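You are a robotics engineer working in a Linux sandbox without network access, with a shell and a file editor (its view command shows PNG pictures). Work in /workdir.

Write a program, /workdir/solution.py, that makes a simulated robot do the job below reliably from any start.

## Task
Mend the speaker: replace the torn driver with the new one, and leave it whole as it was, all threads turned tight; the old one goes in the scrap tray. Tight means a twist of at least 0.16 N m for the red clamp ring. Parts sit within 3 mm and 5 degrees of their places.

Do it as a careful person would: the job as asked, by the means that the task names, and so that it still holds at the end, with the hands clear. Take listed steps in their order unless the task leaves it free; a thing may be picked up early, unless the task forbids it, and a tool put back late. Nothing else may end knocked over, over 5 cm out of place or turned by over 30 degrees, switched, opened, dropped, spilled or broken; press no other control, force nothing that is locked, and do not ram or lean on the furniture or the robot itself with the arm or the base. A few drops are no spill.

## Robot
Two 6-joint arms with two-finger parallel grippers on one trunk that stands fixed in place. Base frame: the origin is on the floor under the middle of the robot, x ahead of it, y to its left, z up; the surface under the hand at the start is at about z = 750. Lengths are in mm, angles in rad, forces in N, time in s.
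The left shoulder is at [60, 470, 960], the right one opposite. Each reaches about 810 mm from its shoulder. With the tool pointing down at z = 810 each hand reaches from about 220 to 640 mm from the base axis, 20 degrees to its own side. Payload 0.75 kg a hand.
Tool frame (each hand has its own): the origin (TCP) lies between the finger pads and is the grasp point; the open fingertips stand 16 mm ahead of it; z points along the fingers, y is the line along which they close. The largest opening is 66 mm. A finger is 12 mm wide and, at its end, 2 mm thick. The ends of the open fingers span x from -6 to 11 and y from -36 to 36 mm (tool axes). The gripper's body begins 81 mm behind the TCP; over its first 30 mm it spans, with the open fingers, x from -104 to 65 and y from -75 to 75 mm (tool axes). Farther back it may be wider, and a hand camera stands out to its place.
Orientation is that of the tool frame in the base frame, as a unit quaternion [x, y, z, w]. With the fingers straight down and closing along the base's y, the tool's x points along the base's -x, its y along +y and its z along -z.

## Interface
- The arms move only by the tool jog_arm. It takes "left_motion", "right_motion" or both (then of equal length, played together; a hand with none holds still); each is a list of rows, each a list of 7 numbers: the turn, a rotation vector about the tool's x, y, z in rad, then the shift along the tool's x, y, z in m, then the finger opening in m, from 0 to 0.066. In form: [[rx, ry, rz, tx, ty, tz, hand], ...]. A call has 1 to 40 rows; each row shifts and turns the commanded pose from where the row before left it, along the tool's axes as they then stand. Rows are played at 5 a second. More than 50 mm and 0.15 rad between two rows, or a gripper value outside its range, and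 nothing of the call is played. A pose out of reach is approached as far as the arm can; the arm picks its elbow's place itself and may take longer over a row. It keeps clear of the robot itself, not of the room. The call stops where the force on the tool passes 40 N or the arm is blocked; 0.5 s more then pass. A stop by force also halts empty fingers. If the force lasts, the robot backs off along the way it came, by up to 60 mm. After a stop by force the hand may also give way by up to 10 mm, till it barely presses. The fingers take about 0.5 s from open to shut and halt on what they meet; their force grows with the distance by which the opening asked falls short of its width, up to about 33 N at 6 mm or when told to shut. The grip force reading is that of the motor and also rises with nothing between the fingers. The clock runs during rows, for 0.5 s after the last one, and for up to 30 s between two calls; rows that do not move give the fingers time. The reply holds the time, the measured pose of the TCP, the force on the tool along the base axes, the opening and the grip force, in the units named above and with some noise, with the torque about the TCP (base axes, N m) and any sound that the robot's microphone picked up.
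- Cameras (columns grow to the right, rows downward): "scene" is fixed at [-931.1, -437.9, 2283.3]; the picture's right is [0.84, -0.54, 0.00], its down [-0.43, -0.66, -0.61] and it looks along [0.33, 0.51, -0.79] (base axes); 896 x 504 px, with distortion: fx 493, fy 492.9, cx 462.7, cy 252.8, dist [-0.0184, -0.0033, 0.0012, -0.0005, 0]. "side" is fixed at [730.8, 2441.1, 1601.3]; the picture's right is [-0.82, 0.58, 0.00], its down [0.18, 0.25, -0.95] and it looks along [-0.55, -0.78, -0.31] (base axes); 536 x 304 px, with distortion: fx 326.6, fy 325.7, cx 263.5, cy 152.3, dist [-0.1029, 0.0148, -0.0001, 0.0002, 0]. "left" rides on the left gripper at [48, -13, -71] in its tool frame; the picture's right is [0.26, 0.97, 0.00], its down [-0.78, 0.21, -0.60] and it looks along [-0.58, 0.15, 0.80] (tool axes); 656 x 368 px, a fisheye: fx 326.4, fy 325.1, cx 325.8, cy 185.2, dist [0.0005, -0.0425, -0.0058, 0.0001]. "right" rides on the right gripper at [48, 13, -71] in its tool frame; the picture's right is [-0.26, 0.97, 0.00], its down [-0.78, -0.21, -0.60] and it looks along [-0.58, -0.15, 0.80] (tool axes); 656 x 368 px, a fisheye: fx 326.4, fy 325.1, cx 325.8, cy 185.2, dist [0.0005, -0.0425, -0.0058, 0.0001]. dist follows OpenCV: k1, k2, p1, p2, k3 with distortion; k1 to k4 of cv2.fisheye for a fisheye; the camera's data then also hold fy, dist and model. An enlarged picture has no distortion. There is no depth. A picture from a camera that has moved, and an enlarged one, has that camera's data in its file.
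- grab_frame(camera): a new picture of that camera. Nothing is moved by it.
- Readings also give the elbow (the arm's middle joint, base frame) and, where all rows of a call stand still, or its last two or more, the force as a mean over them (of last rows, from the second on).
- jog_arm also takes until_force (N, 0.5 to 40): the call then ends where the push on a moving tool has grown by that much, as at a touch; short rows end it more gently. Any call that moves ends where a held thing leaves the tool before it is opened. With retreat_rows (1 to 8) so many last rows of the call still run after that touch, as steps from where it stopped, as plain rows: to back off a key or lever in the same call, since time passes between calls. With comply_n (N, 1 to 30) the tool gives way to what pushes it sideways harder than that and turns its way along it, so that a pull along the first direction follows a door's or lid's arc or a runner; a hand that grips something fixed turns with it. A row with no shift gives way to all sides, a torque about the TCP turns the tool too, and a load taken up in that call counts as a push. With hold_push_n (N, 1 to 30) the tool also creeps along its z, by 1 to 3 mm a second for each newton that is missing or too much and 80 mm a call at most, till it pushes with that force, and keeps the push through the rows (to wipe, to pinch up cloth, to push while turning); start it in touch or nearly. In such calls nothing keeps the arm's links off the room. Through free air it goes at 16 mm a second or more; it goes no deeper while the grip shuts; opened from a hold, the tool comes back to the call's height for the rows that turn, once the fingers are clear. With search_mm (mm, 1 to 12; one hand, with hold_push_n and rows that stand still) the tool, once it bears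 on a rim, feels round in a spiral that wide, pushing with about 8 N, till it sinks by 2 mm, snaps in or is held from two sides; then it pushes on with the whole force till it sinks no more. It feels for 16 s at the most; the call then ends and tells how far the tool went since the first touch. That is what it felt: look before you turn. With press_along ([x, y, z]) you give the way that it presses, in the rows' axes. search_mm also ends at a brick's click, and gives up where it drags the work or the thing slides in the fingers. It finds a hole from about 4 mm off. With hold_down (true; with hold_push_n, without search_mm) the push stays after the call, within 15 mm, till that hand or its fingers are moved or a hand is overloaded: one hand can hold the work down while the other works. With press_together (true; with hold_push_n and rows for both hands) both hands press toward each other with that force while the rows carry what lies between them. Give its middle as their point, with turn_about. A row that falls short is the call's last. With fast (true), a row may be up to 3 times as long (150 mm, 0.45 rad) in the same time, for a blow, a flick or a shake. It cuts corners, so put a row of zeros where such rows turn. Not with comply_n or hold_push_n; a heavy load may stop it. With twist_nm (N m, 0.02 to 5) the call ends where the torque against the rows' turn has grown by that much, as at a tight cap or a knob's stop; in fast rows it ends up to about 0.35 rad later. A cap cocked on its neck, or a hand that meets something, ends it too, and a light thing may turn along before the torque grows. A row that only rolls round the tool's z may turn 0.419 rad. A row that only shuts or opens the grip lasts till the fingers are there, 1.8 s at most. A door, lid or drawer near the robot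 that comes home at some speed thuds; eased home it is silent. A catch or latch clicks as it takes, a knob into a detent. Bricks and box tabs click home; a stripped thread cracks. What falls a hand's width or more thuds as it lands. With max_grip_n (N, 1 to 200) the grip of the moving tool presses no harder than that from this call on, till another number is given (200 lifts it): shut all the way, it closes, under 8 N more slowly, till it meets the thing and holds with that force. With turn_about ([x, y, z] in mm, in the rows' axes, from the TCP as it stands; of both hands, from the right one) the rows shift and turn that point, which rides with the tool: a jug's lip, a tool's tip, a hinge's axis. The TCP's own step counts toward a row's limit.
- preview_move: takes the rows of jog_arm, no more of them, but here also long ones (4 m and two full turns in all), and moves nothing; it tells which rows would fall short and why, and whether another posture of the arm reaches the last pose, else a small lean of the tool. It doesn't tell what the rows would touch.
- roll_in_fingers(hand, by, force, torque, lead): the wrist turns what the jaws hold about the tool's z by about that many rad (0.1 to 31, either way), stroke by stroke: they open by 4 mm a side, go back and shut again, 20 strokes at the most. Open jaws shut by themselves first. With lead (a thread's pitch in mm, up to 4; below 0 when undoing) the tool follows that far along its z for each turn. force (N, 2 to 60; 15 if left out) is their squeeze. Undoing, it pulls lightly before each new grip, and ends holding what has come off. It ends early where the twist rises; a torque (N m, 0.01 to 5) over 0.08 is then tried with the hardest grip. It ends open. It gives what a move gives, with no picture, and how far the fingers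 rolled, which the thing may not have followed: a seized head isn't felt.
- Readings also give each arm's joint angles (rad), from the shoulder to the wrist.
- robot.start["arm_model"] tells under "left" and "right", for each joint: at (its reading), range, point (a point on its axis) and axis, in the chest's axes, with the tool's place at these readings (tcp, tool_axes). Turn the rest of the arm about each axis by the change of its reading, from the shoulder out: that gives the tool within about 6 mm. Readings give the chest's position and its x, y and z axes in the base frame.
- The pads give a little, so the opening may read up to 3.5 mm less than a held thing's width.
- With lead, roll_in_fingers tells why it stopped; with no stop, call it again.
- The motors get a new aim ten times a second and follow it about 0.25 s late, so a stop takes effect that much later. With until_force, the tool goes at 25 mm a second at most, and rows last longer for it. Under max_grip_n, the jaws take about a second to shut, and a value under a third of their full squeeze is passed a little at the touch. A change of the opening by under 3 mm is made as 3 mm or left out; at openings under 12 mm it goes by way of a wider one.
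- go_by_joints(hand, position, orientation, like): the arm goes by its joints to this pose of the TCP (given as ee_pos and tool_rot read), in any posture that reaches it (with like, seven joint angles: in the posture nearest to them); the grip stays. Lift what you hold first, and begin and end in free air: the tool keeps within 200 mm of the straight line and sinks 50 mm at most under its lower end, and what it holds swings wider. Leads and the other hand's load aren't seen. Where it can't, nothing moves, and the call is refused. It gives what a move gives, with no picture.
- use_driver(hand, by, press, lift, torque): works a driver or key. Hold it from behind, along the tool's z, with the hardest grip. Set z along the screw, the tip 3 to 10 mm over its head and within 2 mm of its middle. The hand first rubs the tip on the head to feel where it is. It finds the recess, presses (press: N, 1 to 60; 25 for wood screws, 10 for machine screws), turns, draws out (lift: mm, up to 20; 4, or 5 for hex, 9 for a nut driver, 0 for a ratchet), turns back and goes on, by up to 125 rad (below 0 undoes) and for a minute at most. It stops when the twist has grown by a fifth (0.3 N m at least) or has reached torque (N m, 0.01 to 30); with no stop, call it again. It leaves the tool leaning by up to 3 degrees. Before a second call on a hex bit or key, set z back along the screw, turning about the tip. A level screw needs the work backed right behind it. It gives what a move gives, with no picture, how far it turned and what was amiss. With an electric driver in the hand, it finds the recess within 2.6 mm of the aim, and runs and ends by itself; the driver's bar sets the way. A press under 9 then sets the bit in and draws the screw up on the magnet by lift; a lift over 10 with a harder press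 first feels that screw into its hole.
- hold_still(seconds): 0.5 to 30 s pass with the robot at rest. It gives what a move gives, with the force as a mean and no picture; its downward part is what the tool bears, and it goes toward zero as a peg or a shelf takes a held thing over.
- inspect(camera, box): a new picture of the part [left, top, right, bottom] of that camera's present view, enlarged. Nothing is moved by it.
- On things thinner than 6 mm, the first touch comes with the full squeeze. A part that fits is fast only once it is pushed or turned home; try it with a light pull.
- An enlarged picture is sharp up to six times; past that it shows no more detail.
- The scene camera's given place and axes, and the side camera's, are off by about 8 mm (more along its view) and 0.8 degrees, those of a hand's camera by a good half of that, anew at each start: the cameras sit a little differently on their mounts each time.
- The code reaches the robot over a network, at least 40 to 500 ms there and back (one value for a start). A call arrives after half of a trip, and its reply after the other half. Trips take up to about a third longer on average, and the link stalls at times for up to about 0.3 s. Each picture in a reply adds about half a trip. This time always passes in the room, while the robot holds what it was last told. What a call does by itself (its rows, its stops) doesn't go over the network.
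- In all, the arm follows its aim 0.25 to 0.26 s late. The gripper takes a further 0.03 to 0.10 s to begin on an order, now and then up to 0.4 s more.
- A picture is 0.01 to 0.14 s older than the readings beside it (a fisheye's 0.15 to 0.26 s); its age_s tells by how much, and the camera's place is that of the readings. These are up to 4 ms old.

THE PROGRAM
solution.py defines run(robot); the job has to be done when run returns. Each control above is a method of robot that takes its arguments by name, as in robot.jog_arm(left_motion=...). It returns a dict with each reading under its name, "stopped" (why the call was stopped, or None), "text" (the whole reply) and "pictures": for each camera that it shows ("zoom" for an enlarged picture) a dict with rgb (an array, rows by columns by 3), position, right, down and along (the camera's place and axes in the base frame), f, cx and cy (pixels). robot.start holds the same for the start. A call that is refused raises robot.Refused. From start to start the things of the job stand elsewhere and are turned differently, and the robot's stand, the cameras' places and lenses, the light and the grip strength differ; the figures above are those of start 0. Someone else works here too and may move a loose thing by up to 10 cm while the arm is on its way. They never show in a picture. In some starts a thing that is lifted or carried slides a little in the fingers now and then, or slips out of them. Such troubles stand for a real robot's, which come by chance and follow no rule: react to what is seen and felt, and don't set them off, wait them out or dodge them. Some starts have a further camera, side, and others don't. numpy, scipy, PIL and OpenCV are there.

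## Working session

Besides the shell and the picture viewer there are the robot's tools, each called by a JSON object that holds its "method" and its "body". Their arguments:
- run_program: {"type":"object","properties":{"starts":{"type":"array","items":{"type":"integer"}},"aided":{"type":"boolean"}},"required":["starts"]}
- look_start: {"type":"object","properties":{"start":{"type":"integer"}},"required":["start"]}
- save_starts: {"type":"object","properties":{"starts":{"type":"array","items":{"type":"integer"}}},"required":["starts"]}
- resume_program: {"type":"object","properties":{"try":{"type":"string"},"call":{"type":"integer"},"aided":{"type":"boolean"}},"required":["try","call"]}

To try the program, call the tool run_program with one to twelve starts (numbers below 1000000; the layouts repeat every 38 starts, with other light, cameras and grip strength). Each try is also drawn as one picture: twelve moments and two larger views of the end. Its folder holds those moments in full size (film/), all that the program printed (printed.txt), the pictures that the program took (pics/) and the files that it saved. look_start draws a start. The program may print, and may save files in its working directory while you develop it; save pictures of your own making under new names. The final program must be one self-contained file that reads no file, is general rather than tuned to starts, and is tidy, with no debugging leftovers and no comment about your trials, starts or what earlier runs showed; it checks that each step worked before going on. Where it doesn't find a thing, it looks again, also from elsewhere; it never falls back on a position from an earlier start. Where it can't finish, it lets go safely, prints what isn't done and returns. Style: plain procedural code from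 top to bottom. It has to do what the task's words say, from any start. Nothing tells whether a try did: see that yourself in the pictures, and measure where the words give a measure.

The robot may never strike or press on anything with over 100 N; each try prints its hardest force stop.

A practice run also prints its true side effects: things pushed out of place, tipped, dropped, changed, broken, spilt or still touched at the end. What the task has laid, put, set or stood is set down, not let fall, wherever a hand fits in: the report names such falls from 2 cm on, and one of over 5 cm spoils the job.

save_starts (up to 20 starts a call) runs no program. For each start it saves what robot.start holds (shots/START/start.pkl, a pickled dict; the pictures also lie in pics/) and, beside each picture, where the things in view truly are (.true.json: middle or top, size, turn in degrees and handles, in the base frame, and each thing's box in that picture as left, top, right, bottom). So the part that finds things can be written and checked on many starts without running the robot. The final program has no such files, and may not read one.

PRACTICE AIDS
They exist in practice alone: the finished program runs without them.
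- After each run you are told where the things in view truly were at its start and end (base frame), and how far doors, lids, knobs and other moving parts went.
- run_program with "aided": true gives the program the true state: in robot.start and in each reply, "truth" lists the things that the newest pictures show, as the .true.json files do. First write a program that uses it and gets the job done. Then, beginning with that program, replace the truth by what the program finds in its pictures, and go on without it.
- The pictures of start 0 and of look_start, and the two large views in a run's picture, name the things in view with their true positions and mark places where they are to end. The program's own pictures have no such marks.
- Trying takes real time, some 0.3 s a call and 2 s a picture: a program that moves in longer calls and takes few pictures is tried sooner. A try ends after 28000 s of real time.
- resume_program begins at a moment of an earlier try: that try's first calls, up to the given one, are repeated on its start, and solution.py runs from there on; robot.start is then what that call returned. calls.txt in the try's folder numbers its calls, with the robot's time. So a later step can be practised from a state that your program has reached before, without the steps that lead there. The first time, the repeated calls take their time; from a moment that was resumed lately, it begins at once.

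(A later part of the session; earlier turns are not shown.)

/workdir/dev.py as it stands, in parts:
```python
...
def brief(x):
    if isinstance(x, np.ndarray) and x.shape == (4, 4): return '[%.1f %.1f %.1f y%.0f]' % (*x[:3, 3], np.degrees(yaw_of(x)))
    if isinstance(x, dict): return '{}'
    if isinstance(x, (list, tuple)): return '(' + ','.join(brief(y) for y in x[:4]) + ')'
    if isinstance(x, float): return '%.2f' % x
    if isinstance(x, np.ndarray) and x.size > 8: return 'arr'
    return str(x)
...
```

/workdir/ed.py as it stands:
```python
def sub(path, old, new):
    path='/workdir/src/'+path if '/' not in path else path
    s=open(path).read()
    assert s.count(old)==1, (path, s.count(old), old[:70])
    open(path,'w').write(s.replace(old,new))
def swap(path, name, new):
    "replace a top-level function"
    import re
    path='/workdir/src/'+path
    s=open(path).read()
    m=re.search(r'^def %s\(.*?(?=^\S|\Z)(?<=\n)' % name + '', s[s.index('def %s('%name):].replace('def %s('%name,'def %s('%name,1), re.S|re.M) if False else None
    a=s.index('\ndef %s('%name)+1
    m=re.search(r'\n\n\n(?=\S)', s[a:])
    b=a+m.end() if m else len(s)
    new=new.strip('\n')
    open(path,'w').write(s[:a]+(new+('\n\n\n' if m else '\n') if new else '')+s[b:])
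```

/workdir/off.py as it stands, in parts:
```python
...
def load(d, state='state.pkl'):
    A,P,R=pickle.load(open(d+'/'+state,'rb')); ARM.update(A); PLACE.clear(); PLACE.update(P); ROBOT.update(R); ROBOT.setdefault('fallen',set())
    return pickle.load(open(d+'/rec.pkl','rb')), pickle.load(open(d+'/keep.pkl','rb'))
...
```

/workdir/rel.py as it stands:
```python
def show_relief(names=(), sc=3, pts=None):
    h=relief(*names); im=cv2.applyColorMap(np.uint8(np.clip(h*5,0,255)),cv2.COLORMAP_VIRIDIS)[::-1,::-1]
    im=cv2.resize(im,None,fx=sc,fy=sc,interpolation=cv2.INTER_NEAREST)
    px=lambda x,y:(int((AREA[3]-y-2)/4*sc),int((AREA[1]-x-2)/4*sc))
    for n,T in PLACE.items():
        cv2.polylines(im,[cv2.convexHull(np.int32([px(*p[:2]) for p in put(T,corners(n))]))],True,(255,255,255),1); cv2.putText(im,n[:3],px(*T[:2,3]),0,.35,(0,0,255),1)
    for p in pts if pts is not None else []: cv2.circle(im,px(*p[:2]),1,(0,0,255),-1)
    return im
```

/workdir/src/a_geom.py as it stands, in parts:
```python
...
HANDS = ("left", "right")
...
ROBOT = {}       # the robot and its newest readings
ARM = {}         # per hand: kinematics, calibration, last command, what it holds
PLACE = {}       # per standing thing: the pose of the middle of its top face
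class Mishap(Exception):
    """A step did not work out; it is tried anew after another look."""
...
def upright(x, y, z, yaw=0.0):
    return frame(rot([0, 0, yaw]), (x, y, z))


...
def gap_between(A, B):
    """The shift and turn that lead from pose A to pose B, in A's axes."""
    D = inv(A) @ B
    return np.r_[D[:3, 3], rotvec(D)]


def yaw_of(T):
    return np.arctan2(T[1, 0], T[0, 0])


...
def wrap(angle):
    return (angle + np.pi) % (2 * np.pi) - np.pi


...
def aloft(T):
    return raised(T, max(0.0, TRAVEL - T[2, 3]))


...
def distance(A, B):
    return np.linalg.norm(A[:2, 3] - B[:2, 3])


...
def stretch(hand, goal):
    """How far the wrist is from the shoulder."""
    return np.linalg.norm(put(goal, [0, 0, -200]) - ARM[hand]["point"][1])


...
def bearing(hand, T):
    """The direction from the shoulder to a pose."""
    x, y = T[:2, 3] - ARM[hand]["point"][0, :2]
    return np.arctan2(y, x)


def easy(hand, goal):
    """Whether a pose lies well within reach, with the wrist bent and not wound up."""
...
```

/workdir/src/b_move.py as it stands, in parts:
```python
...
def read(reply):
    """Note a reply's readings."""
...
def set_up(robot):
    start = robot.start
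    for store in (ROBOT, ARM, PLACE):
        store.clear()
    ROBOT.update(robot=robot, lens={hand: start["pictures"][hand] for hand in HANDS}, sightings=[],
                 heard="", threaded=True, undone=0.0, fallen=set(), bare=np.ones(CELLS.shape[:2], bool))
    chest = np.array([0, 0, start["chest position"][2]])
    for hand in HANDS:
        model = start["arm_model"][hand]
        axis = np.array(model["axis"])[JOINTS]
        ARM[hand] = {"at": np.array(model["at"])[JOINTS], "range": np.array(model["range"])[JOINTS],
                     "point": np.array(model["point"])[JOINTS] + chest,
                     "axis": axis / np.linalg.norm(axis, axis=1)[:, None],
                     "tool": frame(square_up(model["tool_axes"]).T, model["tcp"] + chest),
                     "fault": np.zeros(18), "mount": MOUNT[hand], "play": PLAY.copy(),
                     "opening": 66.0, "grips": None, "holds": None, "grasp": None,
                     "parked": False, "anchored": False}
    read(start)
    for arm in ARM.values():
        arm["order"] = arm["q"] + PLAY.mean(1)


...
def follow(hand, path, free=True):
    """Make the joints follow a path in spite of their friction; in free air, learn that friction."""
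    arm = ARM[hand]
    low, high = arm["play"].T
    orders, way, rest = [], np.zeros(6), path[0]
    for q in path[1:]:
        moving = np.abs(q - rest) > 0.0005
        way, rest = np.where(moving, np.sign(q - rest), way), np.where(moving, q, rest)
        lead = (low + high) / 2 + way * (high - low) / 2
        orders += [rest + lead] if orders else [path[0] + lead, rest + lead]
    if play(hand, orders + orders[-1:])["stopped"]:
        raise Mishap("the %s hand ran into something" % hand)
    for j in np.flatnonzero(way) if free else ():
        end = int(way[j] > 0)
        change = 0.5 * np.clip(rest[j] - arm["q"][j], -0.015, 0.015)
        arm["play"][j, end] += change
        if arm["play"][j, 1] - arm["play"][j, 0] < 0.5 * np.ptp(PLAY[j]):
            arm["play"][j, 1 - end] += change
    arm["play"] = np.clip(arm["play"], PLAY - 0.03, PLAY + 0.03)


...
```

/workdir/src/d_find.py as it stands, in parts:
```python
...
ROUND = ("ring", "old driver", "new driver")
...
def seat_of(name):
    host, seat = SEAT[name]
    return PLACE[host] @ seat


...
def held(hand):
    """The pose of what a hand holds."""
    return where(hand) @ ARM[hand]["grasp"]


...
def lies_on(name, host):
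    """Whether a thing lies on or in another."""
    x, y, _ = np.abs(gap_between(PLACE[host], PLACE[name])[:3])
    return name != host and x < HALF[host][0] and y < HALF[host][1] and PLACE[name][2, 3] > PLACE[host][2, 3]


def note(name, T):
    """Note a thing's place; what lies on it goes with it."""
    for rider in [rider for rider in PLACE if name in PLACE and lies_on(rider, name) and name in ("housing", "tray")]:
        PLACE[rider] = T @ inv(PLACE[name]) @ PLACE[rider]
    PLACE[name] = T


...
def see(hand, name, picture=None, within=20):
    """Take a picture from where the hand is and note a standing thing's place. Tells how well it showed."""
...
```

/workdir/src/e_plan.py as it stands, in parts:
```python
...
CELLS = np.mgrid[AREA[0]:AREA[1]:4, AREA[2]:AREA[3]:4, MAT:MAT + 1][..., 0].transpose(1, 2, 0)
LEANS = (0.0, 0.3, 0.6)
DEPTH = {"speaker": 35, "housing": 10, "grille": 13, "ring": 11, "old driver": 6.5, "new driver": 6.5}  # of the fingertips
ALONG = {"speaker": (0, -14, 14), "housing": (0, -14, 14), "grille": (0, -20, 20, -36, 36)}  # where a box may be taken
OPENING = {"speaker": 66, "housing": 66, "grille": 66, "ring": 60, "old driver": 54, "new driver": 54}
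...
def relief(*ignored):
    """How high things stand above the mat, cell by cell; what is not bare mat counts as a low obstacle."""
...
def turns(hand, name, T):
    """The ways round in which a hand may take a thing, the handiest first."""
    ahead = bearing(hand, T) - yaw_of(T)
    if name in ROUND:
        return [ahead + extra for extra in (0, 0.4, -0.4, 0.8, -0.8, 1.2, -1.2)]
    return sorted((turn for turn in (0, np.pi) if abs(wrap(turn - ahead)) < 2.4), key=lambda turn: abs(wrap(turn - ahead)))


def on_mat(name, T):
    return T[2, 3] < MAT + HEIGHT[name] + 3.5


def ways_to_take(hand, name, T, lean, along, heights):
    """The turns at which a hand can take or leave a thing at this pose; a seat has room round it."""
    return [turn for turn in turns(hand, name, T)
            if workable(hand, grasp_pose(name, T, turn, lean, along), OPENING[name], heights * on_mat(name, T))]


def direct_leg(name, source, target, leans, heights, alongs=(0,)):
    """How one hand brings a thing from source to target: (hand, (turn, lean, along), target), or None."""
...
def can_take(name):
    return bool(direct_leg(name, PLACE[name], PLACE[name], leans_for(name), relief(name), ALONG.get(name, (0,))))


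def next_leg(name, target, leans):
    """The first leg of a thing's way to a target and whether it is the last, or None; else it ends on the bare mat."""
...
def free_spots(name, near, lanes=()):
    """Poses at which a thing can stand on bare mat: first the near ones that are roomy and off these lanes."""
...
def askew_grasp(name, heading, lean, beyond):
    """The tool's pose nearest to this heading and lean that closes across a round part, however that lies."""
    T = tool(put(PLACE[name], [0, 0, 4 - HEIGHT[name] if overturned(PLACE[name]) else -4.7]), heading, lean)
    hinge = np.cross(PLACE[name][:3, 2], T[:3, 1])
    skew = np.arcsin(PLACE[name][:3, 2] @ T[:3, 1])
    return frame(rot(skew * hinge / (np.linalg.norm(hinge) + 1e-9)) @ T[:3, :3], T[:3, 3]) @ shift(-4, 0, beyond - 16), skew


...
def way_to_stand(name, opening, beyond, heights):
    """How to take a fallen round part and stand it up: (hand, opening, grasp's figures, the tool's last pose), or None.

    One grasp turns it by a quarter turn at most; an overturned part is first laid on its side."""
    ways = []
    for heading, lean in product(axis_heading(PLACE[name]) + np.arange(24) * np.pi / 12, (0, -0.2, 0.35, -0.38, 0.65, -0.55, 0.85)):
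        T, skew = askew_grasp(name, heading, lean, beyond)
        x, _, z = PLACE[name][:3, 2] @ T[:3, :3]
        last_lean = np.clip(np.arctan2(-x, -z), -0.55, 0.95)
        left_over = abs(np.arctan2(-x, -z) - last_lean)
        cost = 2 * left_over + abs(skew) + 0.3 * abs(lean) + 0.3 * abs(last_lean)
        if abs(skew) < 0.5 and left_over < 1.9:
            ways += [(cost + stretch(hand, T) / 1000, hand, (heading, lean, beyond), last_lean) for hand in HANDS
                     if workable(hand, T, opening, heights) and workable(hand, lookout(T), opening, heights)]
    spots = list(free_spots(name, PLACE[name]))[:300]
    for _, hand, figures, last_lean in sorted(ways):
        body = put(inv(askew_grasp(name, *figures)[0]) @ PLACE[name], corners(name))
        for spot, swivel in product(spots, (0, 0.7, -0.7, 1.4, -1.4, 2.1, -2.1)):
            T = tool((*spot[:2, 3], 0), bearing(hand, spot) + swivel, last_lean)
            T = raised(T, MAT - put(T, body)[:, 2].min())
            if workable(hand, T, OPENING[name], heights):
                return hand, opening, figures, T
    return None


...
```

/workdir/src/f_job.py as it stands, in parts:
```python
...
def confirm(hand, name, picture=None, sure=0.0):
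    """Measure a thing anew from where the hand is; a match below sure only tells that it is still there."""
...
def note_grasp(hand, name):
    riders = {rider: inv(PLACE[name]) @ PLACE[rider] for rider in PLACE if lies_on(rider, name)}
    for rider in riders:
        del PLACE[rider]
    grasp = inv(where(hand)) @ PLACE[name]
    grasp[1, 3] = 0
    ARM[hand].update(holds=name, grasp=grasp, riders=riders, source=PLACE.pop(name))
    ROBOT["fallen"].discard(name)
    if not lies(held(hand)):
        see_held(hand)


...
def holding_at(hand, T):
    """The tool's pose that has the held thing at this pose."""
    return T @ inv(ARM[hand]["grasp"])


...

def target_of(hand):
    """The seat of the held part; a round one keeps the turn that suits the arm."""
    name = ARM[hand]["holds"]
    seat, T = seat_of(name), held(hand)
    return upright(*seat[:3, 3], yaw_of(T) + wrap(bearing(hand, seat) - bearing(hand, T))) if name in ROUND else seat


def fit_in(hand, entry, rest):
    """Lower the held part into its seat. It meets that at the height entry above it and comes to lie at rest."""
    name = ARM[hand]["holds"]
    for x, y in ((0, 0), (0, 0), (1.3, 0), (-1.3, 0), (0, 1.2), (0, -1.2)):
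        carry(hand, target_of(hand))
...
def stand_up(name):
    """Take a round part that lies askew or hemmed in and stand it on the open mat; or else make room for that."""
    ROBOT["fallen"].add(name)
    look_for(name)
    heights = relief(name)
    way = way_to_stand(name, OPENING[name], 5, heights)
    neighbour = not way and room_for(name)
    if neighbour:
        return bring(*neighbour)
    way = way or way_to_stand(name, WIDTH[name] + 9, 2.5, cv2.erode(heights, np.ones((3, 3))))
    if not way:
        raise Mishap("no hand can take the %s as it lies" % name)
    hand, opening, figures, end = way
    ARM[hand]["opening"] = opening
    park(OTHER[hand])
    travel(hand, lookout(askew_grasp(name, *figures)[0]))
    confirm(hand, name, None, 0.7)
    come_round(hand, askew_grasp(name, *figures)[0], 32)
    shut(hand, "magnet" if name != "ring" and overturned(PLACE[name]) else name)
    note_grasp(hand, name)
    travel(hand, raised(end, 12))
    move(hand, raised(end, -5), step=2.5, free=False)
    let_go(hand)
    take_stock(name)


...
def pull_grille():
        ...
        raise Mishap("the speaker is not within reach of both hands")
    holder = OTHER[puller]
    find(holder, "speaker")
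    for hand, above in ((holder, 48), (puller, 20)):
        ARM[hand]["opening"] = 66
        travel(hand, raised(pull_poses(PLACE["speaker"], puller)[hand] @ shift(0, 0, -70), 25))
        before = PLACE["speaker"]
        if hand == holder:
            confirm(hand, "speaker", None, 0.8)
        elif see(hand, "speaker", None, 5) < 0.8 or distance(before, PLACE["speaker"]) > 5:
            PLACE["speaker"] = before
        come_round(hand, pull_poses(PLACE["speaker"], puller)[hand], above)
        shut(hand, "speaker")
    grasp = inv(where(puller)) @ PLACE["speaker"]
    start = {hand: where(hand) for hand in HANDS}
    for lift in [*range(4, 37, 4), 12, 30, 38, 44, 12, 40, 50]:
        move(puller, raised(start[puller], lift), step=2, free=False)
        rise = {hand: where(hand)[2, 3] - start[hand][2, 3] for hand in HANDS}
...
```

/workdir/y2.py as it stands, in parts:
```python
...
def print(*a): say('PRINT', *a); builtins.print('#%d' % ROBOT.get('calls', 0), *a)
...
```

```bash
cd /workdir && cat dev.py && cat off.py && cat d2.py && ls runs/038_start9 && tail -5 runs/038_start9/calls.txt | cut -c1-300
```

```text
# ---- development helpers
import pickle, traceback
np.set_printoptions(precision=2, suppress=True, linewidth=200)
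LOGF = []; REC = []
def say(*a):
    LOGF.append(' '.join(str(x) for x in a))
def truth(name):
    return ROBOT.get('truth', {}).get(name)
def spy(robot):
    class R:
        Refused = robot.Refused
        start = robot.start
        def __getattr__(s, n):
            def f(**k):
                r = getattr(robot, n)(**k); ROBOT['calls'] = ROBOT.get('calls', 0) + 1
                for t in r.get('truth') or []: ROBOT.setdefault('truth', {})[t['name']] = t
                if 'left_force' in r: REC.append({'call': ROBOT['calls'], 'n': n, 'order': {h: ARM[h]['order'].copy() for h in HANDS}, **{k: v for k, v in r.items() if k not in ('pictures', 'text')}})
                extra = [l for l in r['text'].split('\n') if not l.startswith(('left', 'right', 'chest', 'time', 'taken')) and 'of its own' not in l]
                if extra or r['stopped']: say('   #%d' % ROBOT['calls'], n, r['stopped'], extra)
                return r
            return f
    return R()
def state(tag, h, goal=None):
    r = ROBOT['reply']; T = where(h); a = ARM[h]
    e = '' if goal is None else 'err %s %s' % (T[:3, 3] - goal[:3, 3], np.degrees(rotvec(T[:3, :3] @ goal[:3, :3].T)))
    say('#%d' % ROBOT.get('calls', 0), tag, h[0], T[:3, 3].round(1), e, 'lead', ((a['order'] - a['q']) * 1000).round().astype(int), 'F', r[h + '_force'], 'T', r[h + '_torque'], 'w', r[h + '_finger_gap'], r[h + '_finger_force'])
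def tell(*names):
    for n, t in ROBOT.get('truth', {}).items():
        if any(k in n for k in names): say('      ', n, t.get('centre'), t.get('yaw'), 'tilt', t.get('tilt'), t.get('foot_top_z'), t.get('size'))
def draw(p, res, name, sc=1):
    im = cv2.resize(p['rgb'][:, :, ::-1].copy(), None, fx=sc, fy=sc, interpolation=cv2.INTER_CUBIC)
    for u in (pixels(p, put(res['pose'], res['outline'][:, :3])) + 0.5) * sc - 0.5:
        if abs(u).max() < 5000: cv2.circle(im, (int(u[0] * 16), int(u[1] * 16)), 10, (0, 255, 255), -1, cv2.LINE_AA, 4)
    cv2.imwrite(name, im)
KEEP = []
def keep(tag, p):
    KEEP.append(dict({k: v for k, v in p.items() if k not in ('soft',)}, tag=tag, eye=eye(p), toolpose=where(p['hand']), mount=ARM[p['hand']]['mount'], width=ARM[p['hand']]['width'], truth=dict(ROBOT.get('truth', {})), call=ROBOT.get('calls')))
    return p
def save_state(name):
    pickle.dump((ARM, PLACE, {k: v for k, v in ROBOT.items() if k not in ('robot', 'reply')}), open(name, 'wb'))
def checkpoint():
    save_state('cp%d.pkl' % ROBOT['calls']); say('CHECKPOINT', ROBOT['calls'])
def restore(robot, path):
    A, P, R = pickle.load(open('/workdir/runs/' + path, 'rb')); ARM.update(A); PLACE.update(P); ROBOT.update(R); ROBOT['robot'] = robot
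def wrap_run(job):
    def run(robot):
        try:
            job(spy(robot))
        except Exception:
            __builtins__["print"](traceback.format_exc()[-300:]) if isinstance(__builtins__, dict) else __builtins__.print(traceback.format_exc()[-300:]); say(traceback.format_exc())
        open('log.txt', 'w').write('\n'.join(LOGF) + '\n'); pickle.dump(KEEP, open('keep.pkl', 'wb')); pickle.dump(REC, open('rec.pkl', 'wb')); save_state('state.pkl')
    return run

TRUE_NAME = {'speaker': 'grey speaker grille', 'grille': 'grey speaker grille', 'housing': 'black speaker housing', 'ring': 'red clamp ring', 'old driver': 'torn driver', 'new driver': 'new driver', 'tray': 'scrap tray'}
def versus(name):
    t = truth(TRUE_NAME[name]); T = PLACE.get(name)
    if t is None or T is None: return ''
    T = middle_of(name, T) if lies(T) else T
    return 'true %s top %s yaw %s tilt %s | err %s %.1f' % (t['centre'], t.get('foot_top_z'), t.get('yaw'), t.get('tilt'), T[:2, 3] - t['centre'][:2], np.degrees(wrap(2 * (yaw_of(T) - np.radians(t.get('yaw') or 0))) / 2))
def trace(fname, show=None):
    f = globals()[fname]
    def g(*a, **k):
        r = f(*a, **k)
        if show: show(r, *a, **k)
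        return r
    globals()[fname] = g
def brief(x):
    if isinstance(x, np.ndarray) and x.shape == (4, 4): return '[%.1f %.1f %.1f y%.0f]' % (*x[:3, 3], np.degrees(yaw_of(x)))
    if isinstance(x, dict): return '{}'
    if isinstance(x, (list, tuple)): return '(' + ','.join(brief(y) for y in x[:4]) + ')'
    if isinstance(x, float): return '%.2f' % x
    if isinstance(x, np.ndarray) and x.size > 8: return 'arr'
    return str(x)
DEPTH_ = [0]
def nest(fname):
    f = globals()[fname]
    def g(*a, **k):
        say('#%d t%.0f' % (ROBOT.get('calls', 0), ROBOT.get('reply', {}).get('time', 0)), '>' * (DEPTH_[0] + 1), fname, *[brief(x) for x in a], *['%s=%s' % (n, brief(v)) for n, v in k.items()]); DEPTH_[0] += 1
        try: r = f(*a, **k)
        finally: DEPTH_[0] -= 1
        if r is not None: say('#%d' % ROBOT.get('calls', 0), '<' * (DEPTH_[0] + 1), fname, '=', brief(r))
        return r
    globals()[fname] = g
trace('photo', lambda r, hand: keep('p', r))
def _d(r, picture, name, guess=None, within=0):
    if KEEP and np.array_equal(KEEP[-1]['q'], picture['q']): KEEP[-1].setdefault('dets', []).append((name, None if r is None else (r['pose'], r['outline'])))
    say('      detect', name, 'pic', len(KEEP) - 1, None if r is None else '%.2f %.2f %s' % (r['match'], r['shown'], brief(r['place'])), '' if r is None or guess is None else 'moved %s' % gap_between(guess, r['place'])[:3])
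trace('detect', _d)
trace('see', lambda r, hand, name, *a, **k: say('      see', name, r, versus(name)))
trace('find_mount', lambda r, p: say('mount', r))
import sys, pickle, glob
for f in sorted(glob.glob('/workdir/src/[a-f]_*.py'))+['/workdir/dev.py']: exec(open(f).read())
def load(d, state='state.pkl'):
    A,P,R=pickle.load(open(d+'/'+state,'rb')); ARM.update(A); PLACE.clear(); PLACE.update(P); ROBOT.update(R); ROBOT.setdefault('fallen',set())
    return pickle.load(open(d+'/rec.pkl','rb')), pickle.load(open(d+'/keep.pkl','rb'))
def soft(p): p['soft']=cv2.GaussianBlur(p['rgb'].astype(np.float32),(0,0),0.8); r,g,_=np.vstack([p['soft'][teal(p['soft'])],[128,255,255]]).T; p.update(mat=np.percentile(g,70),hue=np.median(r/g)); return p
def ortho(p,T,xr,yr,z,sc=6):
    "T: thing pose in camera axes"
    xs=np.arange(xr[0],xr[1],1/sc); ys=np.arange(yr[1],yr[0],-1/sc); X,Y=np.meshgrid(xs,ys)
    uv=pixels(p,put(T,np.c_[X.ravel(),Y.ravel(),np.full(X.size,z)])).reshape(*X.shape,2)
    return sample(p['rgb'],uv)
def say(*a): pass
exec(open('/workdir/off.py').read()); exec(open('rel.py').read())
ims=[]
for d,n in [('038_start36','ring'),('038_start7','ring'),('038_start8','old driver'),('038_start9','ring')]:
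    R,K=load('runs/'+d); t=K[-1]['truth'][TRUE_NAME[n]]
    print(d,n,brief(PLACE[n]),'tilt %.0f head %.0f'%(np.degrees(tilt_of(PLACE[n])),np.degrees(axis_heading(PLACE[n]))),t['centre'],t['tilt'],ROBOT['fallen'],{k:brief(v) for k,v in PLACE.items()})
    ims.append(show_relief())
cv2.imwrite('/tmp/m.png',np.vstack([np.hstack(ims[:2]),np.hstack(ims[2:])]))
calls.txt
cp117.pkl
cp180.pkl
cp281.pkl
cp40.pkl
cp439.pkl
cp826.pkl
film
film.png
keep.pkl
log.txt
pics
printed.txt
rec.pkl
solution.py
state.pkl
822 2088.3 s jog_arm
823 2089.0 s jog_arm
824 2090.4 s jog_arm
825 2091.2 s go_by_joints
826 2095.8 s jog_arm
```

```bash
cd /workdir && python - <<'EOF'
from ed import *
sub('d_find.py','''def note(name, T):
    """Note a thing's place; what lies on it goes with it."""
    for rider in [rider for rider in PLACE if name in PLACE and lies_on(rider, name) and name in ("housing", "tray")]:
''','''def riders_of(host):
    return [name for name in PLACE if host in ("housing", "tray") and host in PLACE and lies_on(name, host)]


def note(name, T):
    """Note a thing's place; what lies on it goes with it."""
    for rider in riders_of(name):
''')
sub('f_job.py','''for rider in PLACE if lies_on(rider, name)}''','''for rider in riders_of(name)}''')
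swap('f_job.py','target_of','''
def target_of(hand):
    """The seat of the held part; a round one keeps a turn that suits the arm."""
    name = ARM[hand]["holds"]
    seat, T = seat_of(name), held(hand)
    if name not in ROUND:
        return seat
    yaw = yaw_of(T) + wrap(bearing(hand, seat) - bearing(hand, T))
    targets = [upright(*seat[:3, 3], yaw + extra) for extra in SWIVELS]
    return max(targets, key=lambda target: easy(hand, holding_at(hand, target)) and easy(hand, aloft(holding_at(hand, target))))
''')
sub('e_plan.py','''for extra in (0, 0.4, -0.4, 0.8, -0.8, 1.2, -1.2)]''','''for extra in SWIVELS]''')
sub('e_plan.py','''LEANS = (0.0, 0.3, 0.6)
''','''LEANS = (0.0, 0.3, 0.6)
SWIVELS = (0, 0.4, -0.4, 0.8, -0.8, 1.2, -1.2)
''')
sub('f_job.py','''confirm(hand, "speaker", None, 0.8)
        elif see(hand, "speaker", None, 5) < 0.8 or''','''confirm(hand, "speaker", None, 0.68)
        elif see(hand, "speaker", None, 5) < 0.68 or''')
sub('e_plan.py','''            ways += [(cost + stretch(hand, T) / 1000, hand, (heading, lean, beyond), last_lean) for hand in HANDS
''','''            cost += sum(distance(T, tried) < 20 and np.linalg.norm(gap_between(T, tried)[3:]) < 0.7 for tried in ROBOT["tried"])
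            ways += [(cost + stretch(hand, T) / 1000, hand, (heading, lean, beyond), last_lean) for hand in HANDS
''')
sub('f_job.py','''    hand, opening, figures, end = way
''','''    hand, opening, figures, end = way
    ROBOT["tried"].append(askew_grasp(name, *figures)[0])
''')
sub('b_move.py','''fallen=set(), bare=''','''fallen=set(), tried=[], bare=''')
EOF
sed -i "s/ROBOT.setdefault('fallen',set())/ROBOT.setdefault('fallen',set()); ROBOT.setdefault('tried',[])/" off.py
cat > t1.py <<'EOF'
exec(open('/workdir/off.py').read())
import os
rows=[]
for d in sorted(glob.glob('runs/03[468]_start*')):
    if not os.path.exists(d+'/rec.pkl'): continue
    R=pickle.load(open(d+'/rec.pkl','rb'))
    q=np.array([[r[h+'_joint angles'][5] for h in HANDS] for r in R])
    o=np.array([[r['order'][h][4] for h in HANDS] for r in R])
    rows.append('%s %.2f'%(d[5:],o.min()))
print('; '.join(rows))
R,K=load('runs/038_start9')
print({k:brief(v) for k,v in PLACE.items()})
print({k:(v['centre']) for k,v in K[-1]['truth'].items()})
EOF
timeout 200 python t1.py
```

```text
034_start14 0.37; 034_start15 0.35; 034_start16 0.42; 034_start17 0.48; 034_start18 0.56; 034_start19 0.35; 034_start20 0.45; 034_start21 0.47; 034_start22 0.49; 034_start23 0.42; 034_start24 0.31; 034_start9 0.39; 036_start16 0.45; 036_start25 0.36; 036_start26 0.48; 036_start27 0.32; 036_start28 0.43; 036_start29 0.44; 036_start30 0.33; 036_start31 0.46; 036_start32 0.43; 036_start33 0.38; 036_start34 0.52; 036_start35 0.38; 038_start0 0.45; 038_start2 0.45; 038_start3 -0.16; 038_start36 0.43; 038_start37 0.36; 038_start4 0.49; 038_start6 0.37; 038_start7 0.51; 038_start8 0.51; 038_start9 0.43
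{'tray': '[416.8 -215.6 778.7 y-89]', 'old driver': '[418.1 -214.4 784.6 y115]', 'grille': '[469.7 -76.3 782.6 y93]', 'housing': '[359.7 53.5 788.1 y-87]', 'new driver': '[367.9 64.8 781.0 y17]', 'ring': '[537.1 -189.9 775.6 y110]'}Traceback (most recent call last):
  File "/workdir/t1.py", line 13, in <module>
    print({k:(v['centre']) for k,v in K[-1]['truth'].items()})
              ~^^^^^^^^^^
KeyError: 'centre'
```

```bash
cd /workdir && python - <<'EOF'
from ed import *
sub('b_move.py','''    low, high = arm["play"].T
    orders, way, rest''','''    if min(q[4] for q in path) < 0.12:
        raise Mishap("the %s wrist would have to straighten" % hand)
    low, high = arm["play"].T
    orders, way, rest''')
EOF
cat > t1.py <<'EOF'
exec(open('/workdir/off.py').read()); exec(open('rel.py').read())
R,K=load('runs/038_start9')
print({k:(v.get('centre')) for k,v in K[-1]['truth'].items()})
PLACE['new driver']=seat_of('new driver')
print(can_take('ring'), next_leg('ring', seat_of('ring'), LEANS[:1]))
H=relief('ring')
for lean in LEANS:
  print(lean,[ways_to_take(h,'ring',PLACE['ring'],lean,0,H) for h in HANDS])
print([ways_to_take(h,'ring',seat_of('ring'),0,0,H) for h in HANDS])
cv2.imwrite('/tmp/m.png',show_relief())
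EOF
timeout 200 python t1.py; grep -n "new driver" runs/038_start9/log.txt | tail -20 | cut -c1-220
```

```text
{'black speaker housing': [361.0, 54.0, 777.0], 'new driver': [360.0, 76.0, 794.0], 'grey speaker grille': [471.0, -75.0, 770.0], 'scrap': None, 'scrap tray': [418.0, -215.0, 768.0], 'teal kit board': [448.0, -5.0, 758.0], 'leaflet': [737.0, -18.0, 883.0], 'yellow cloth': [704.0, 422.0, 772.0], 'red clamp ring': [539.0, -189.0, 766.0], 'torn driver': [419.0, -214.0, 773.0]}
True None
0.0 [[], [np.float64(-1.3842905248989283), np.float64(-0.9842905248989283), np.float64(-1.7842905248989283), np.float64(-0.5842905248989283), np.float64(-2.1842905248989286), np.float64(-0.1842905248989284), np.float64(-2.584290524898928)]]
0.3 [[], [np.float64(-1.3842905248989283), np.float64(-0.9842905248989283), np.float64(-1.7842905248989283), np.float64(-0.5842905248989283), np.float64(-2.1842905248989286), np.float64(-0.1842905248989284), np.float64(-2.584290524898928)]]
0.6 [[], []]
[[np.float64(0.6027953895730486), np.float64(1.0027953895730486), np.float64(0.20279538957304855), np.float64(1.4027953895730487), np.float64(-0.19720461042695148), np.float64(1.8027953895730486), np.float64(-0.5972046104269514)], []]
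1000:      see new driver 0.0 true [360.0, 76.0, 794.0] top [782.0, 806.0] yaw -26.0 tilt 0 | err [  7.84 -10.73] 42.9
1020:#798 t2010 >> look_for new driver
1021:      detect new driver pic 243 None 
1022:      see new driver 0.0 true [360.0, 76.0, 794.0] top [782.0, 806.0] yaw -26.0 tilt 0 | err [  7.84 -10.73] 42.9
1023:      detect new driver pic 244 None 
1024:      see new driver 0.0 true [360.0, 76.0, 794.0] top [782.0, 806.0] yaw -26.0 tilt 0 | err [  7.84 -10.73] 42.9
1025:      detect new driver pic 245 None 
1026:      see new driver 0.0 true [360.0, 76.0, 794.0] top [782.0, 806.0] yaw -26.0 tilt 0 | err [  7.84 -10.73] 42.9
1027:      detect new driver pic 246 None 
1028:      see new driver 0.0 true [360.0, 76.0, 794.0] top [782.0, 806.0] yaw -26.0 tilt 0 | err [  7.84 -10.73] 42.9
1029:#807 t2039 >>> locate new driver
1030:      detect new driver pic 247 0.93 0.81 [366.8 66.0 784.0 y17] moved [-0.8   0.98  2.97]
1031:      detect new driver pic 248 None 
1032:      see new driver 0.0 true [360.0, 76.0, 794.0] top [782.0, 806.0] yaw -26.0 tilt 0 | err [  7.86 -11.21] 42.9
1033:      detect new driver pic 249 None 
1034:      see new driver 0.0 true [360.0, 76.0, 794.0] top [782.0, 806.0] yaw -26.0 tilt 0 | err [  7.86 -11.21] 42.9
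1035:      detect new driver pic 250 None 
1036:      see new driver 0.0 true [360.0, 76.0, 794.0] top [782.0, 806.0] yaw -26.0 tilt 0 | err [  7.86 -11.21] 42.9
1037:      detect new driver pic 251 None 
1038:      see new driver 0.0 true [360.0, 76.0, 794.0] top [782.0, 806.0] yaw -26.0 tilt 0 | err [  7.86 -11.21] 42.9
```

View /tmp/m.png

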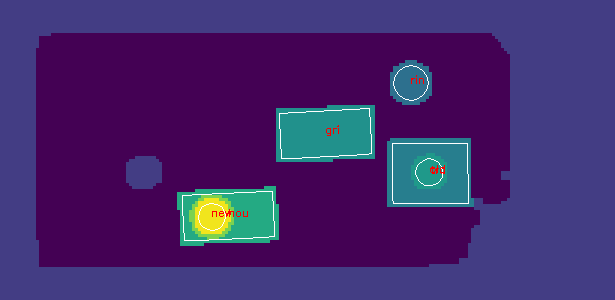

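```bash
cd /workdir && cat rel.py; grep -n "DROP\|PRINT\|spot_aside\|next_leg\|way_to_stand" runs/038_start9/log.txt | head -40 | cut -c1-200
```

```text
def show_relief(names=(), sc=3, pts=None):
    h=relief(*names); im=cv2.applyColorMap(np.uint8(np.clip(h*5,0,255)),cv2.COLORMAP_VIRIDIS)[::-1,::-1]
    im=cv2.resize(im,None,fx=sc,fy=sc,interpolation=cv2.INTER_NEAREST)
    px=lambda x,y:(int((AREA[3]-y-2)/4*sc),int((AREA[1]-x-2)/4*sc))
    for n,T in PLACE.items():
        cv2.polylines(im,[cv2.convexHull(np.int32([px(*p[:2]) for p in put(T,corners(n))]))],True,(255,255,255),1); cv2.putText(im,n[:3],px(*T[:2,3]),0,.35,(0,0,255),1)
    for p in pts if pts is not None else []: cv2.circle(im,px(*p[:2]),1,(0,0,255),-1)
    return im
46:#40 t86 >>>> next_leg speaker [358.0 -76.0 813.0 y-88] (0.00,0.30,0.60)
47:#40 <<<< next_leg = ((left,(0,0.30,0),[358.0 -76.0 813.0 y-88]),True)
119:#110 t263 >> spot_aside right
120:#110 t263 >>> next_leg old driver [416.7 -217.1 785.0 y-90] (0.00,0.30,0.60)
121:#110 <<< next_leg = ((right,(2.48,0.00,0),[416.7 -217.1 785.0 y-107]),True)
122:#110 t263 >>> next_leg new driver [356.5 -53.6 805.8 y-87] (0.00)
123:#110 <<< next_leg = ((left,(-0.94,0.00,0),[334.0 32.0 781.0 y-4]),False)
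124:#110 << spot_aside = [466.0 -76.0 783.0 y-86]
208:#169 t366 >> spot_aside right
209:#169 t366 >>> next_leg old driver [416.7 -217.1 785.0 y-90] (0.00,0.30,0.60)
210:#169 <<< next_leg = ((right,(2.47,0.00,0),[416.7 -217.1 785.0 y-106]),True)
211:#169 t366 >>> next_leg new driver [355.3 -57.6 808.1 y-87] (0.00)
212:#169 <<< next_leg = ((left,(-0.94,0.00,0),[334.0 32.0 781.0 y-4]),False)
213:#169 << spot_aside = [538.0 -196.0 775.5 y118]
218:DROP ring [477.8 -151.4 812.1 y118]
219:PRINT Once more: DROPPED the ring
234:#180 t393 >> next_leg old driver [416.7 -217.1 785.0 y-90] (0.00,0.30,0.60)
235:#180 << next_leg = ((right,(2.48,0.00,0),[416.7 -217.1 785.0 y-107]),True)
256:DROP old driver [385.2 -140.9 818.5 y-97]
257:PRINT Once more: DROPPED the old driver
280:#210 t455 >>> way_to_stand old driver 54 5 arr
284:#210 t455 >>>> next_leg housing [502.0 212.0 787.0 y-87] (0.00,0.30,0.60)
285:#210 <<<< next_leg = ((left,(0,0.30,0),[502.0 212.0 787.0 y-87]),True)
288:#210 t455 >>>> next_leg housing [502.0 212.0 787.0 y-87] (0.00,0.30,0.60)
289:#210 <<<< next_leg = ((left,(0,0.30,0),[502.0 212.0 787.0 y-87]),True)
321:#234 t518 >>> way_to_stand old driver 54 5 arr
322:#234 <<< way_to_stand = (right,54,(0.47,-0.20,5),[370.0 -100.0 786.3 y-50])
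345:#253 t569 >> next_leg old driver [416.4 -216.1 785.0 y-90] (0.00,0.30,0.60)
346:#253 << next_leg = ((right,(-1.39,0.00,0),[416.4 -216.1 785.0 y115]),True)
387:#281 t608 >> next_leg new driver [502.7 232.0 807.3 y-87] (0.00)
388:#281 << next_leg = ((left,(-0.94,0.00,0),[502.7 232.0 807.3 y26]),True)
410:DROP new driver [436.0 177.4 799.3 y15]
411:PRINT Once more: DROPPED the new driver
428:#308 t658 >>> way_to_stand new driver 54 5 arr
432:#308 t658 >>>> next_leg housing [358.0 56.0 787.0 y-87] (0.00,0.30,0.60)
433:#308 <<<< next_leg = ((left,(0,0.60,0),[358.0 56.0 787.0 y-87]),True)
436:#308 t658 >>>> next_leg housing [358.0 56.0 787.0 y-87] (0.00,0.30,0.60)
437:#308 <<<< next_leg = ((left,(0,0.60,0),[358.0 56.0 787.0 y-87]),True)
469:#331 t705 >>> way_to_stand new driver 54 5 arr
470:#331 <<< way_to_stand = (left,54,(0.77,-0.20,5),[490.0 212.0 786.1 y-131])
```

```bash
cd /workdir && cat > t1.py <<'EOF'
exec(open('/workdir/off.py').read()); exec(open('rel.py').read())
R,K=load('runs/038_start9')
PLACE['new driver']=seat_of('new driver')
H=relief('ring')
sp=list(free_spots('ring',PLACE['ring']))
L=[s for s in sp if ways_to_take('left','ring',s,0,0,H)]
print(len(sp),len(L))
for lean in (0,0.3,0.45,0.6,0.75):
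    print(lean,[tuple(s[:2,3].astype(int).tolist()) for s in L if ways_to_take('right','ring',s,lean,0,H)])
EOF
timeout 300 python t1.py
```

```text
495 229
0 [(322, -40)]
0.3 [(322, -40)]
0.45 [(466, 68), (454, 56), (454, 68), (442, 44), (322, -40)]
0.6 []
0.75 []
```

```bash
cd /workdir && cat >> t1.py <<'EOF'
s=[s for s in sp if tuple(s[:2,3].astype(int))==(322,-40)][0]
print(brief(direct_leg('ring',s,seat_of('ring'),LEANS[:1],H)), brief(direct_leg('ring',PLACE['ring'],s,LEANS,H)))
print(brief(next_leg('ring',seat_of('ring'),LEANS[:1])))
print(ways_to_take('left','ring',s,0,0,H),ways_to_take('right','ring',s,0,0,H))
print(on_mat('ring',PLACE['ring']), ROBOT['fallen'])
EOF
timeout 300 python t1.py
```

```text
495 229
0 [(322, -40)]
0.3 [(322, -40)]
0.45 [(466, 68), (454, 56), (454, 68), (442, 44), (322, -40)]
0.6 []
0.75 []
(left,(-4.21,0.00,0),[358.7 75.4 809.6 y-172]) (right,(-1.38,0.00,0),[322.0 -40.0 775.5 y115])
None
[np.float64(-4.2113915106896185)] [np.float64(-1.2915978528484913), np.float64(-1.6915978528484912)]
True set()
```

```bash
cd /workdir && cat > t1.py <<'EOF'
exec(open('/workdir/off.py').read()); exec(open('rel.py').read())
import time
R,K=load('runs/038_start9')
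PLACE['new driver']=seat_of('new driver')
LEANS=(0.0,0.3,0.45,0.6)
t=time.time();print(brief(next_leg('ring',seat_of('ring'),LEANS[:1])),time.time()-t)
H=relief('ring')
print([(lean,len(ways_to_take('right','ring',PLACE['ring'],lean,0,H))) for lean in LEANS])
EOF
timeout 300 python t1.py
```

```text
((right,(-1.38,0.45,0),[466.0 68.0 775.5 y132]),False) 0.09550738334655762
[(0.0, 7), (0.3, 7), (0.45, 7), (0.6, 0)]
```

```bash
cd /workdir && python - <<'EOF'
from ed import *
sub('e_plan.py','LEANS = (0.0, 0.3, 0.6)','LEANS = (0.0, 0.3, 0.45, 0.6)')
EOF
cat src/[a-f]_*.py > /tmp/final.py; cat > lint.py <<'EOF'
import ast,re,sys
s=open('/tmp/final.py').read(); t=ast.parse(s)
names=[n.name for n in t.body if isinstance(n,(ast.FunctionDef,ast.ClassDef))]
for n in t.body:
    if isinstance(n,ast.Assign):
        names+=[x.id for tg in n.targets for x in ast.walk(tg) if isinstance(x,ast.Name)]
loads=[x.id for x in ast.walk(t) if isinstance(x,ast.Name) and isinstance(x.ctx,ast.Load)]
print('unused',[n for n in names if n not in loads], 'dups',{n for n in names if names.count(n)>1})
for f in ast.walk(t):
    if isinstance(f,ast.FunctionDef):
        ld={x.id for x in ast.walk(f) if isinstance(x,ast.Name) and isinstance(x.ctx,ast.Load)}
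        st={x.id for x in ast.walk(f) if isinstance(x,ast.Name) and isinstance(x.ctx,ast.Store)}|{a.arg for a in f.args.args}
        u=st-ld-{'_'}
        if u: print(f.name,'unused locals',u)
        sh=st&set(names)
        if sh: print(f.name,'shadows',sh)
L=s.split('\n'); print(len(L),'lines; >120:',sum(len(l)>120 for l in L),'>130:',sum(len(l)>130 for l in L), 'max',max(map(len,L)))
if len(sys.argv)>1:
    for i,l in enumerate(L):
        if len(l)>int(sys.argv[1]): print(i+1,l)
EOF
python lint.py 120
```

```text
unused ['run'] dups set()
posture shadows {'twist'}
finger_corners shadows {'corners'}
develop shadows {'corners'}
silhouette shadows {'corners'}
project shadows {'outline'}
find_edges shadows {'outline'}
fit shadows {'outline'}
adjust unused locals {'spot'}
outline shadows {'facing'}
right_colour unused locals {'blue'}
confirm shadows {'match'}
2124 lines; >120: 25 >130: 4 max 138
171             best, least, normal, pull, damping = np.array(q), np.linalg.norm(miss), J.T @ J, J.T @ miss, max(4, damping / 3)
836         cone, surround, rim = [tint(picture, pose @ shift(0, 0, z), circle(r, UP)) for r, z in ((9, -2), (14.5, 0), (17, 0))]
887     cos, sin, total = [cv2.GaussianBlur(a.sum(2), (0, 0), blur) for a in (dx * dx - dy * dy, 2 * dx * dy, dx * dx + dy * dy)]
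913         if result["shown"] < (0.45 if name in ROUND or result["match"] < 0.7 else 0.2) or not right_colour(picture, name, result["pose"]):
927     return any(other != name and HALF[other] == HALF[name] and distance(middle_of(other, place), middle_of(name, T)) < 1.4 * HALF[name][1]
974     bands = [sample(picture["soft"], pixels(picture, put(view @ near, circle(radius, UP)[:, :3]))[None]) for radius in (14.3, 17.2, 20.3)]
987         body = colours_at(picture, result["pose"], corners(name) * ([0.85, 0.85, 0.8] if name == "ring" else [0.6, 0.6, 0.7]))
991         return [result] if sure and rests and suits(picture, name, body).mean() > 0.6 and not taken_by_twin(name, T) else []
1010     for z in [] if guess is None else [guess[2, 3]] + [heights[0] + up for up in (16, 32, 48) if name in ROBOT["fallen"]]:
1016         off = abs(place[2, 3] - start[2, 3]) > (40 if rough else 12) or tilt_of(place) > 0.2 + 2 * doubt[3] * (not rough)
1026         results += [result for z in heights for start in proposals(picture, name, z, guess, within) for result in tried(start)]
1140         return [(calibrated(picture["hand"]), result["match"] ** 4 * result["shown"] / np.linalg.norm(result["pose"][:3, 3]),
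1167         endways = lies(PLACE[name]) * np.clip(wrap(2 * (axis_heading(PLACE[name]) - bearing(near, PLACE[name]))) / 2, -1, 1)
1242 DEPTH = {"speaker": 35, "housing": 10, "grille": 13, "ring": 11, "old driver": 6.5, "new driver": 6.5}  # of the fingertips
1251     return np.hypot(x, y) < a + margin if name in ROUND else np.hypot(np.maximum(x - a, 0), np.maximum(y - b, 0)) < margin
1260             cover(picture, put(inv(eye(picture)) @ T, corners(name) * [1 + 4 / HALF[name][0], 1 + 4 / HALF[name][1], 1]))
1323     return sorted((turn for turn in (0, np.pi) if abs(wrap(turn - ahead)) < 2.4), key=lambda turn: abs(wrap(turn - ahead)))
1371         leg = direct_leg(name, spot, target, leans, heights) and direct_leg(name, source, spot, first_leans, heights, alongs)
1394         margin, berth = [height_under(room, middles[:, None] + put(upright(0, 0, 0, yaw), core)).min(1) - 8 for room in rooms]
1434             if all(worker_for(T, spare + 10) and (name != "speaker" or puller_for(T, heights, spare)) for T in scatter(spot)):
1457             flaws += name in SEAT and not all(direct_leg(name, T, seat_of(name), LEANS[:1], heights) for T in scatter(spot))
1470     return frame(rot(skew * hinge / (np.linalg.norm(hinge) + 1e-9)) @ T[:3, :3], T[:3, 3]) @ shift(-4, 0, beyond - 16), skew
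1483     for heading, lean in product(axis_heading(PLACE[name]) + np.arange(24) * np.pi / 12, (0, -0.2, 0.35, -0.38, 0.65, -0.55, 0.85)):
1490             cost += sum(distance(T, tried) < 20 and np.linalg.norm(gap_between(T, tried)[3:]) < 0.7 for tried in ROBOT["tried"])
1631     return max(targets, key=lambda target: easy(hand, holding_at(hand, target)) and easy(hand, aloft(holding_at(hand, target))))
```

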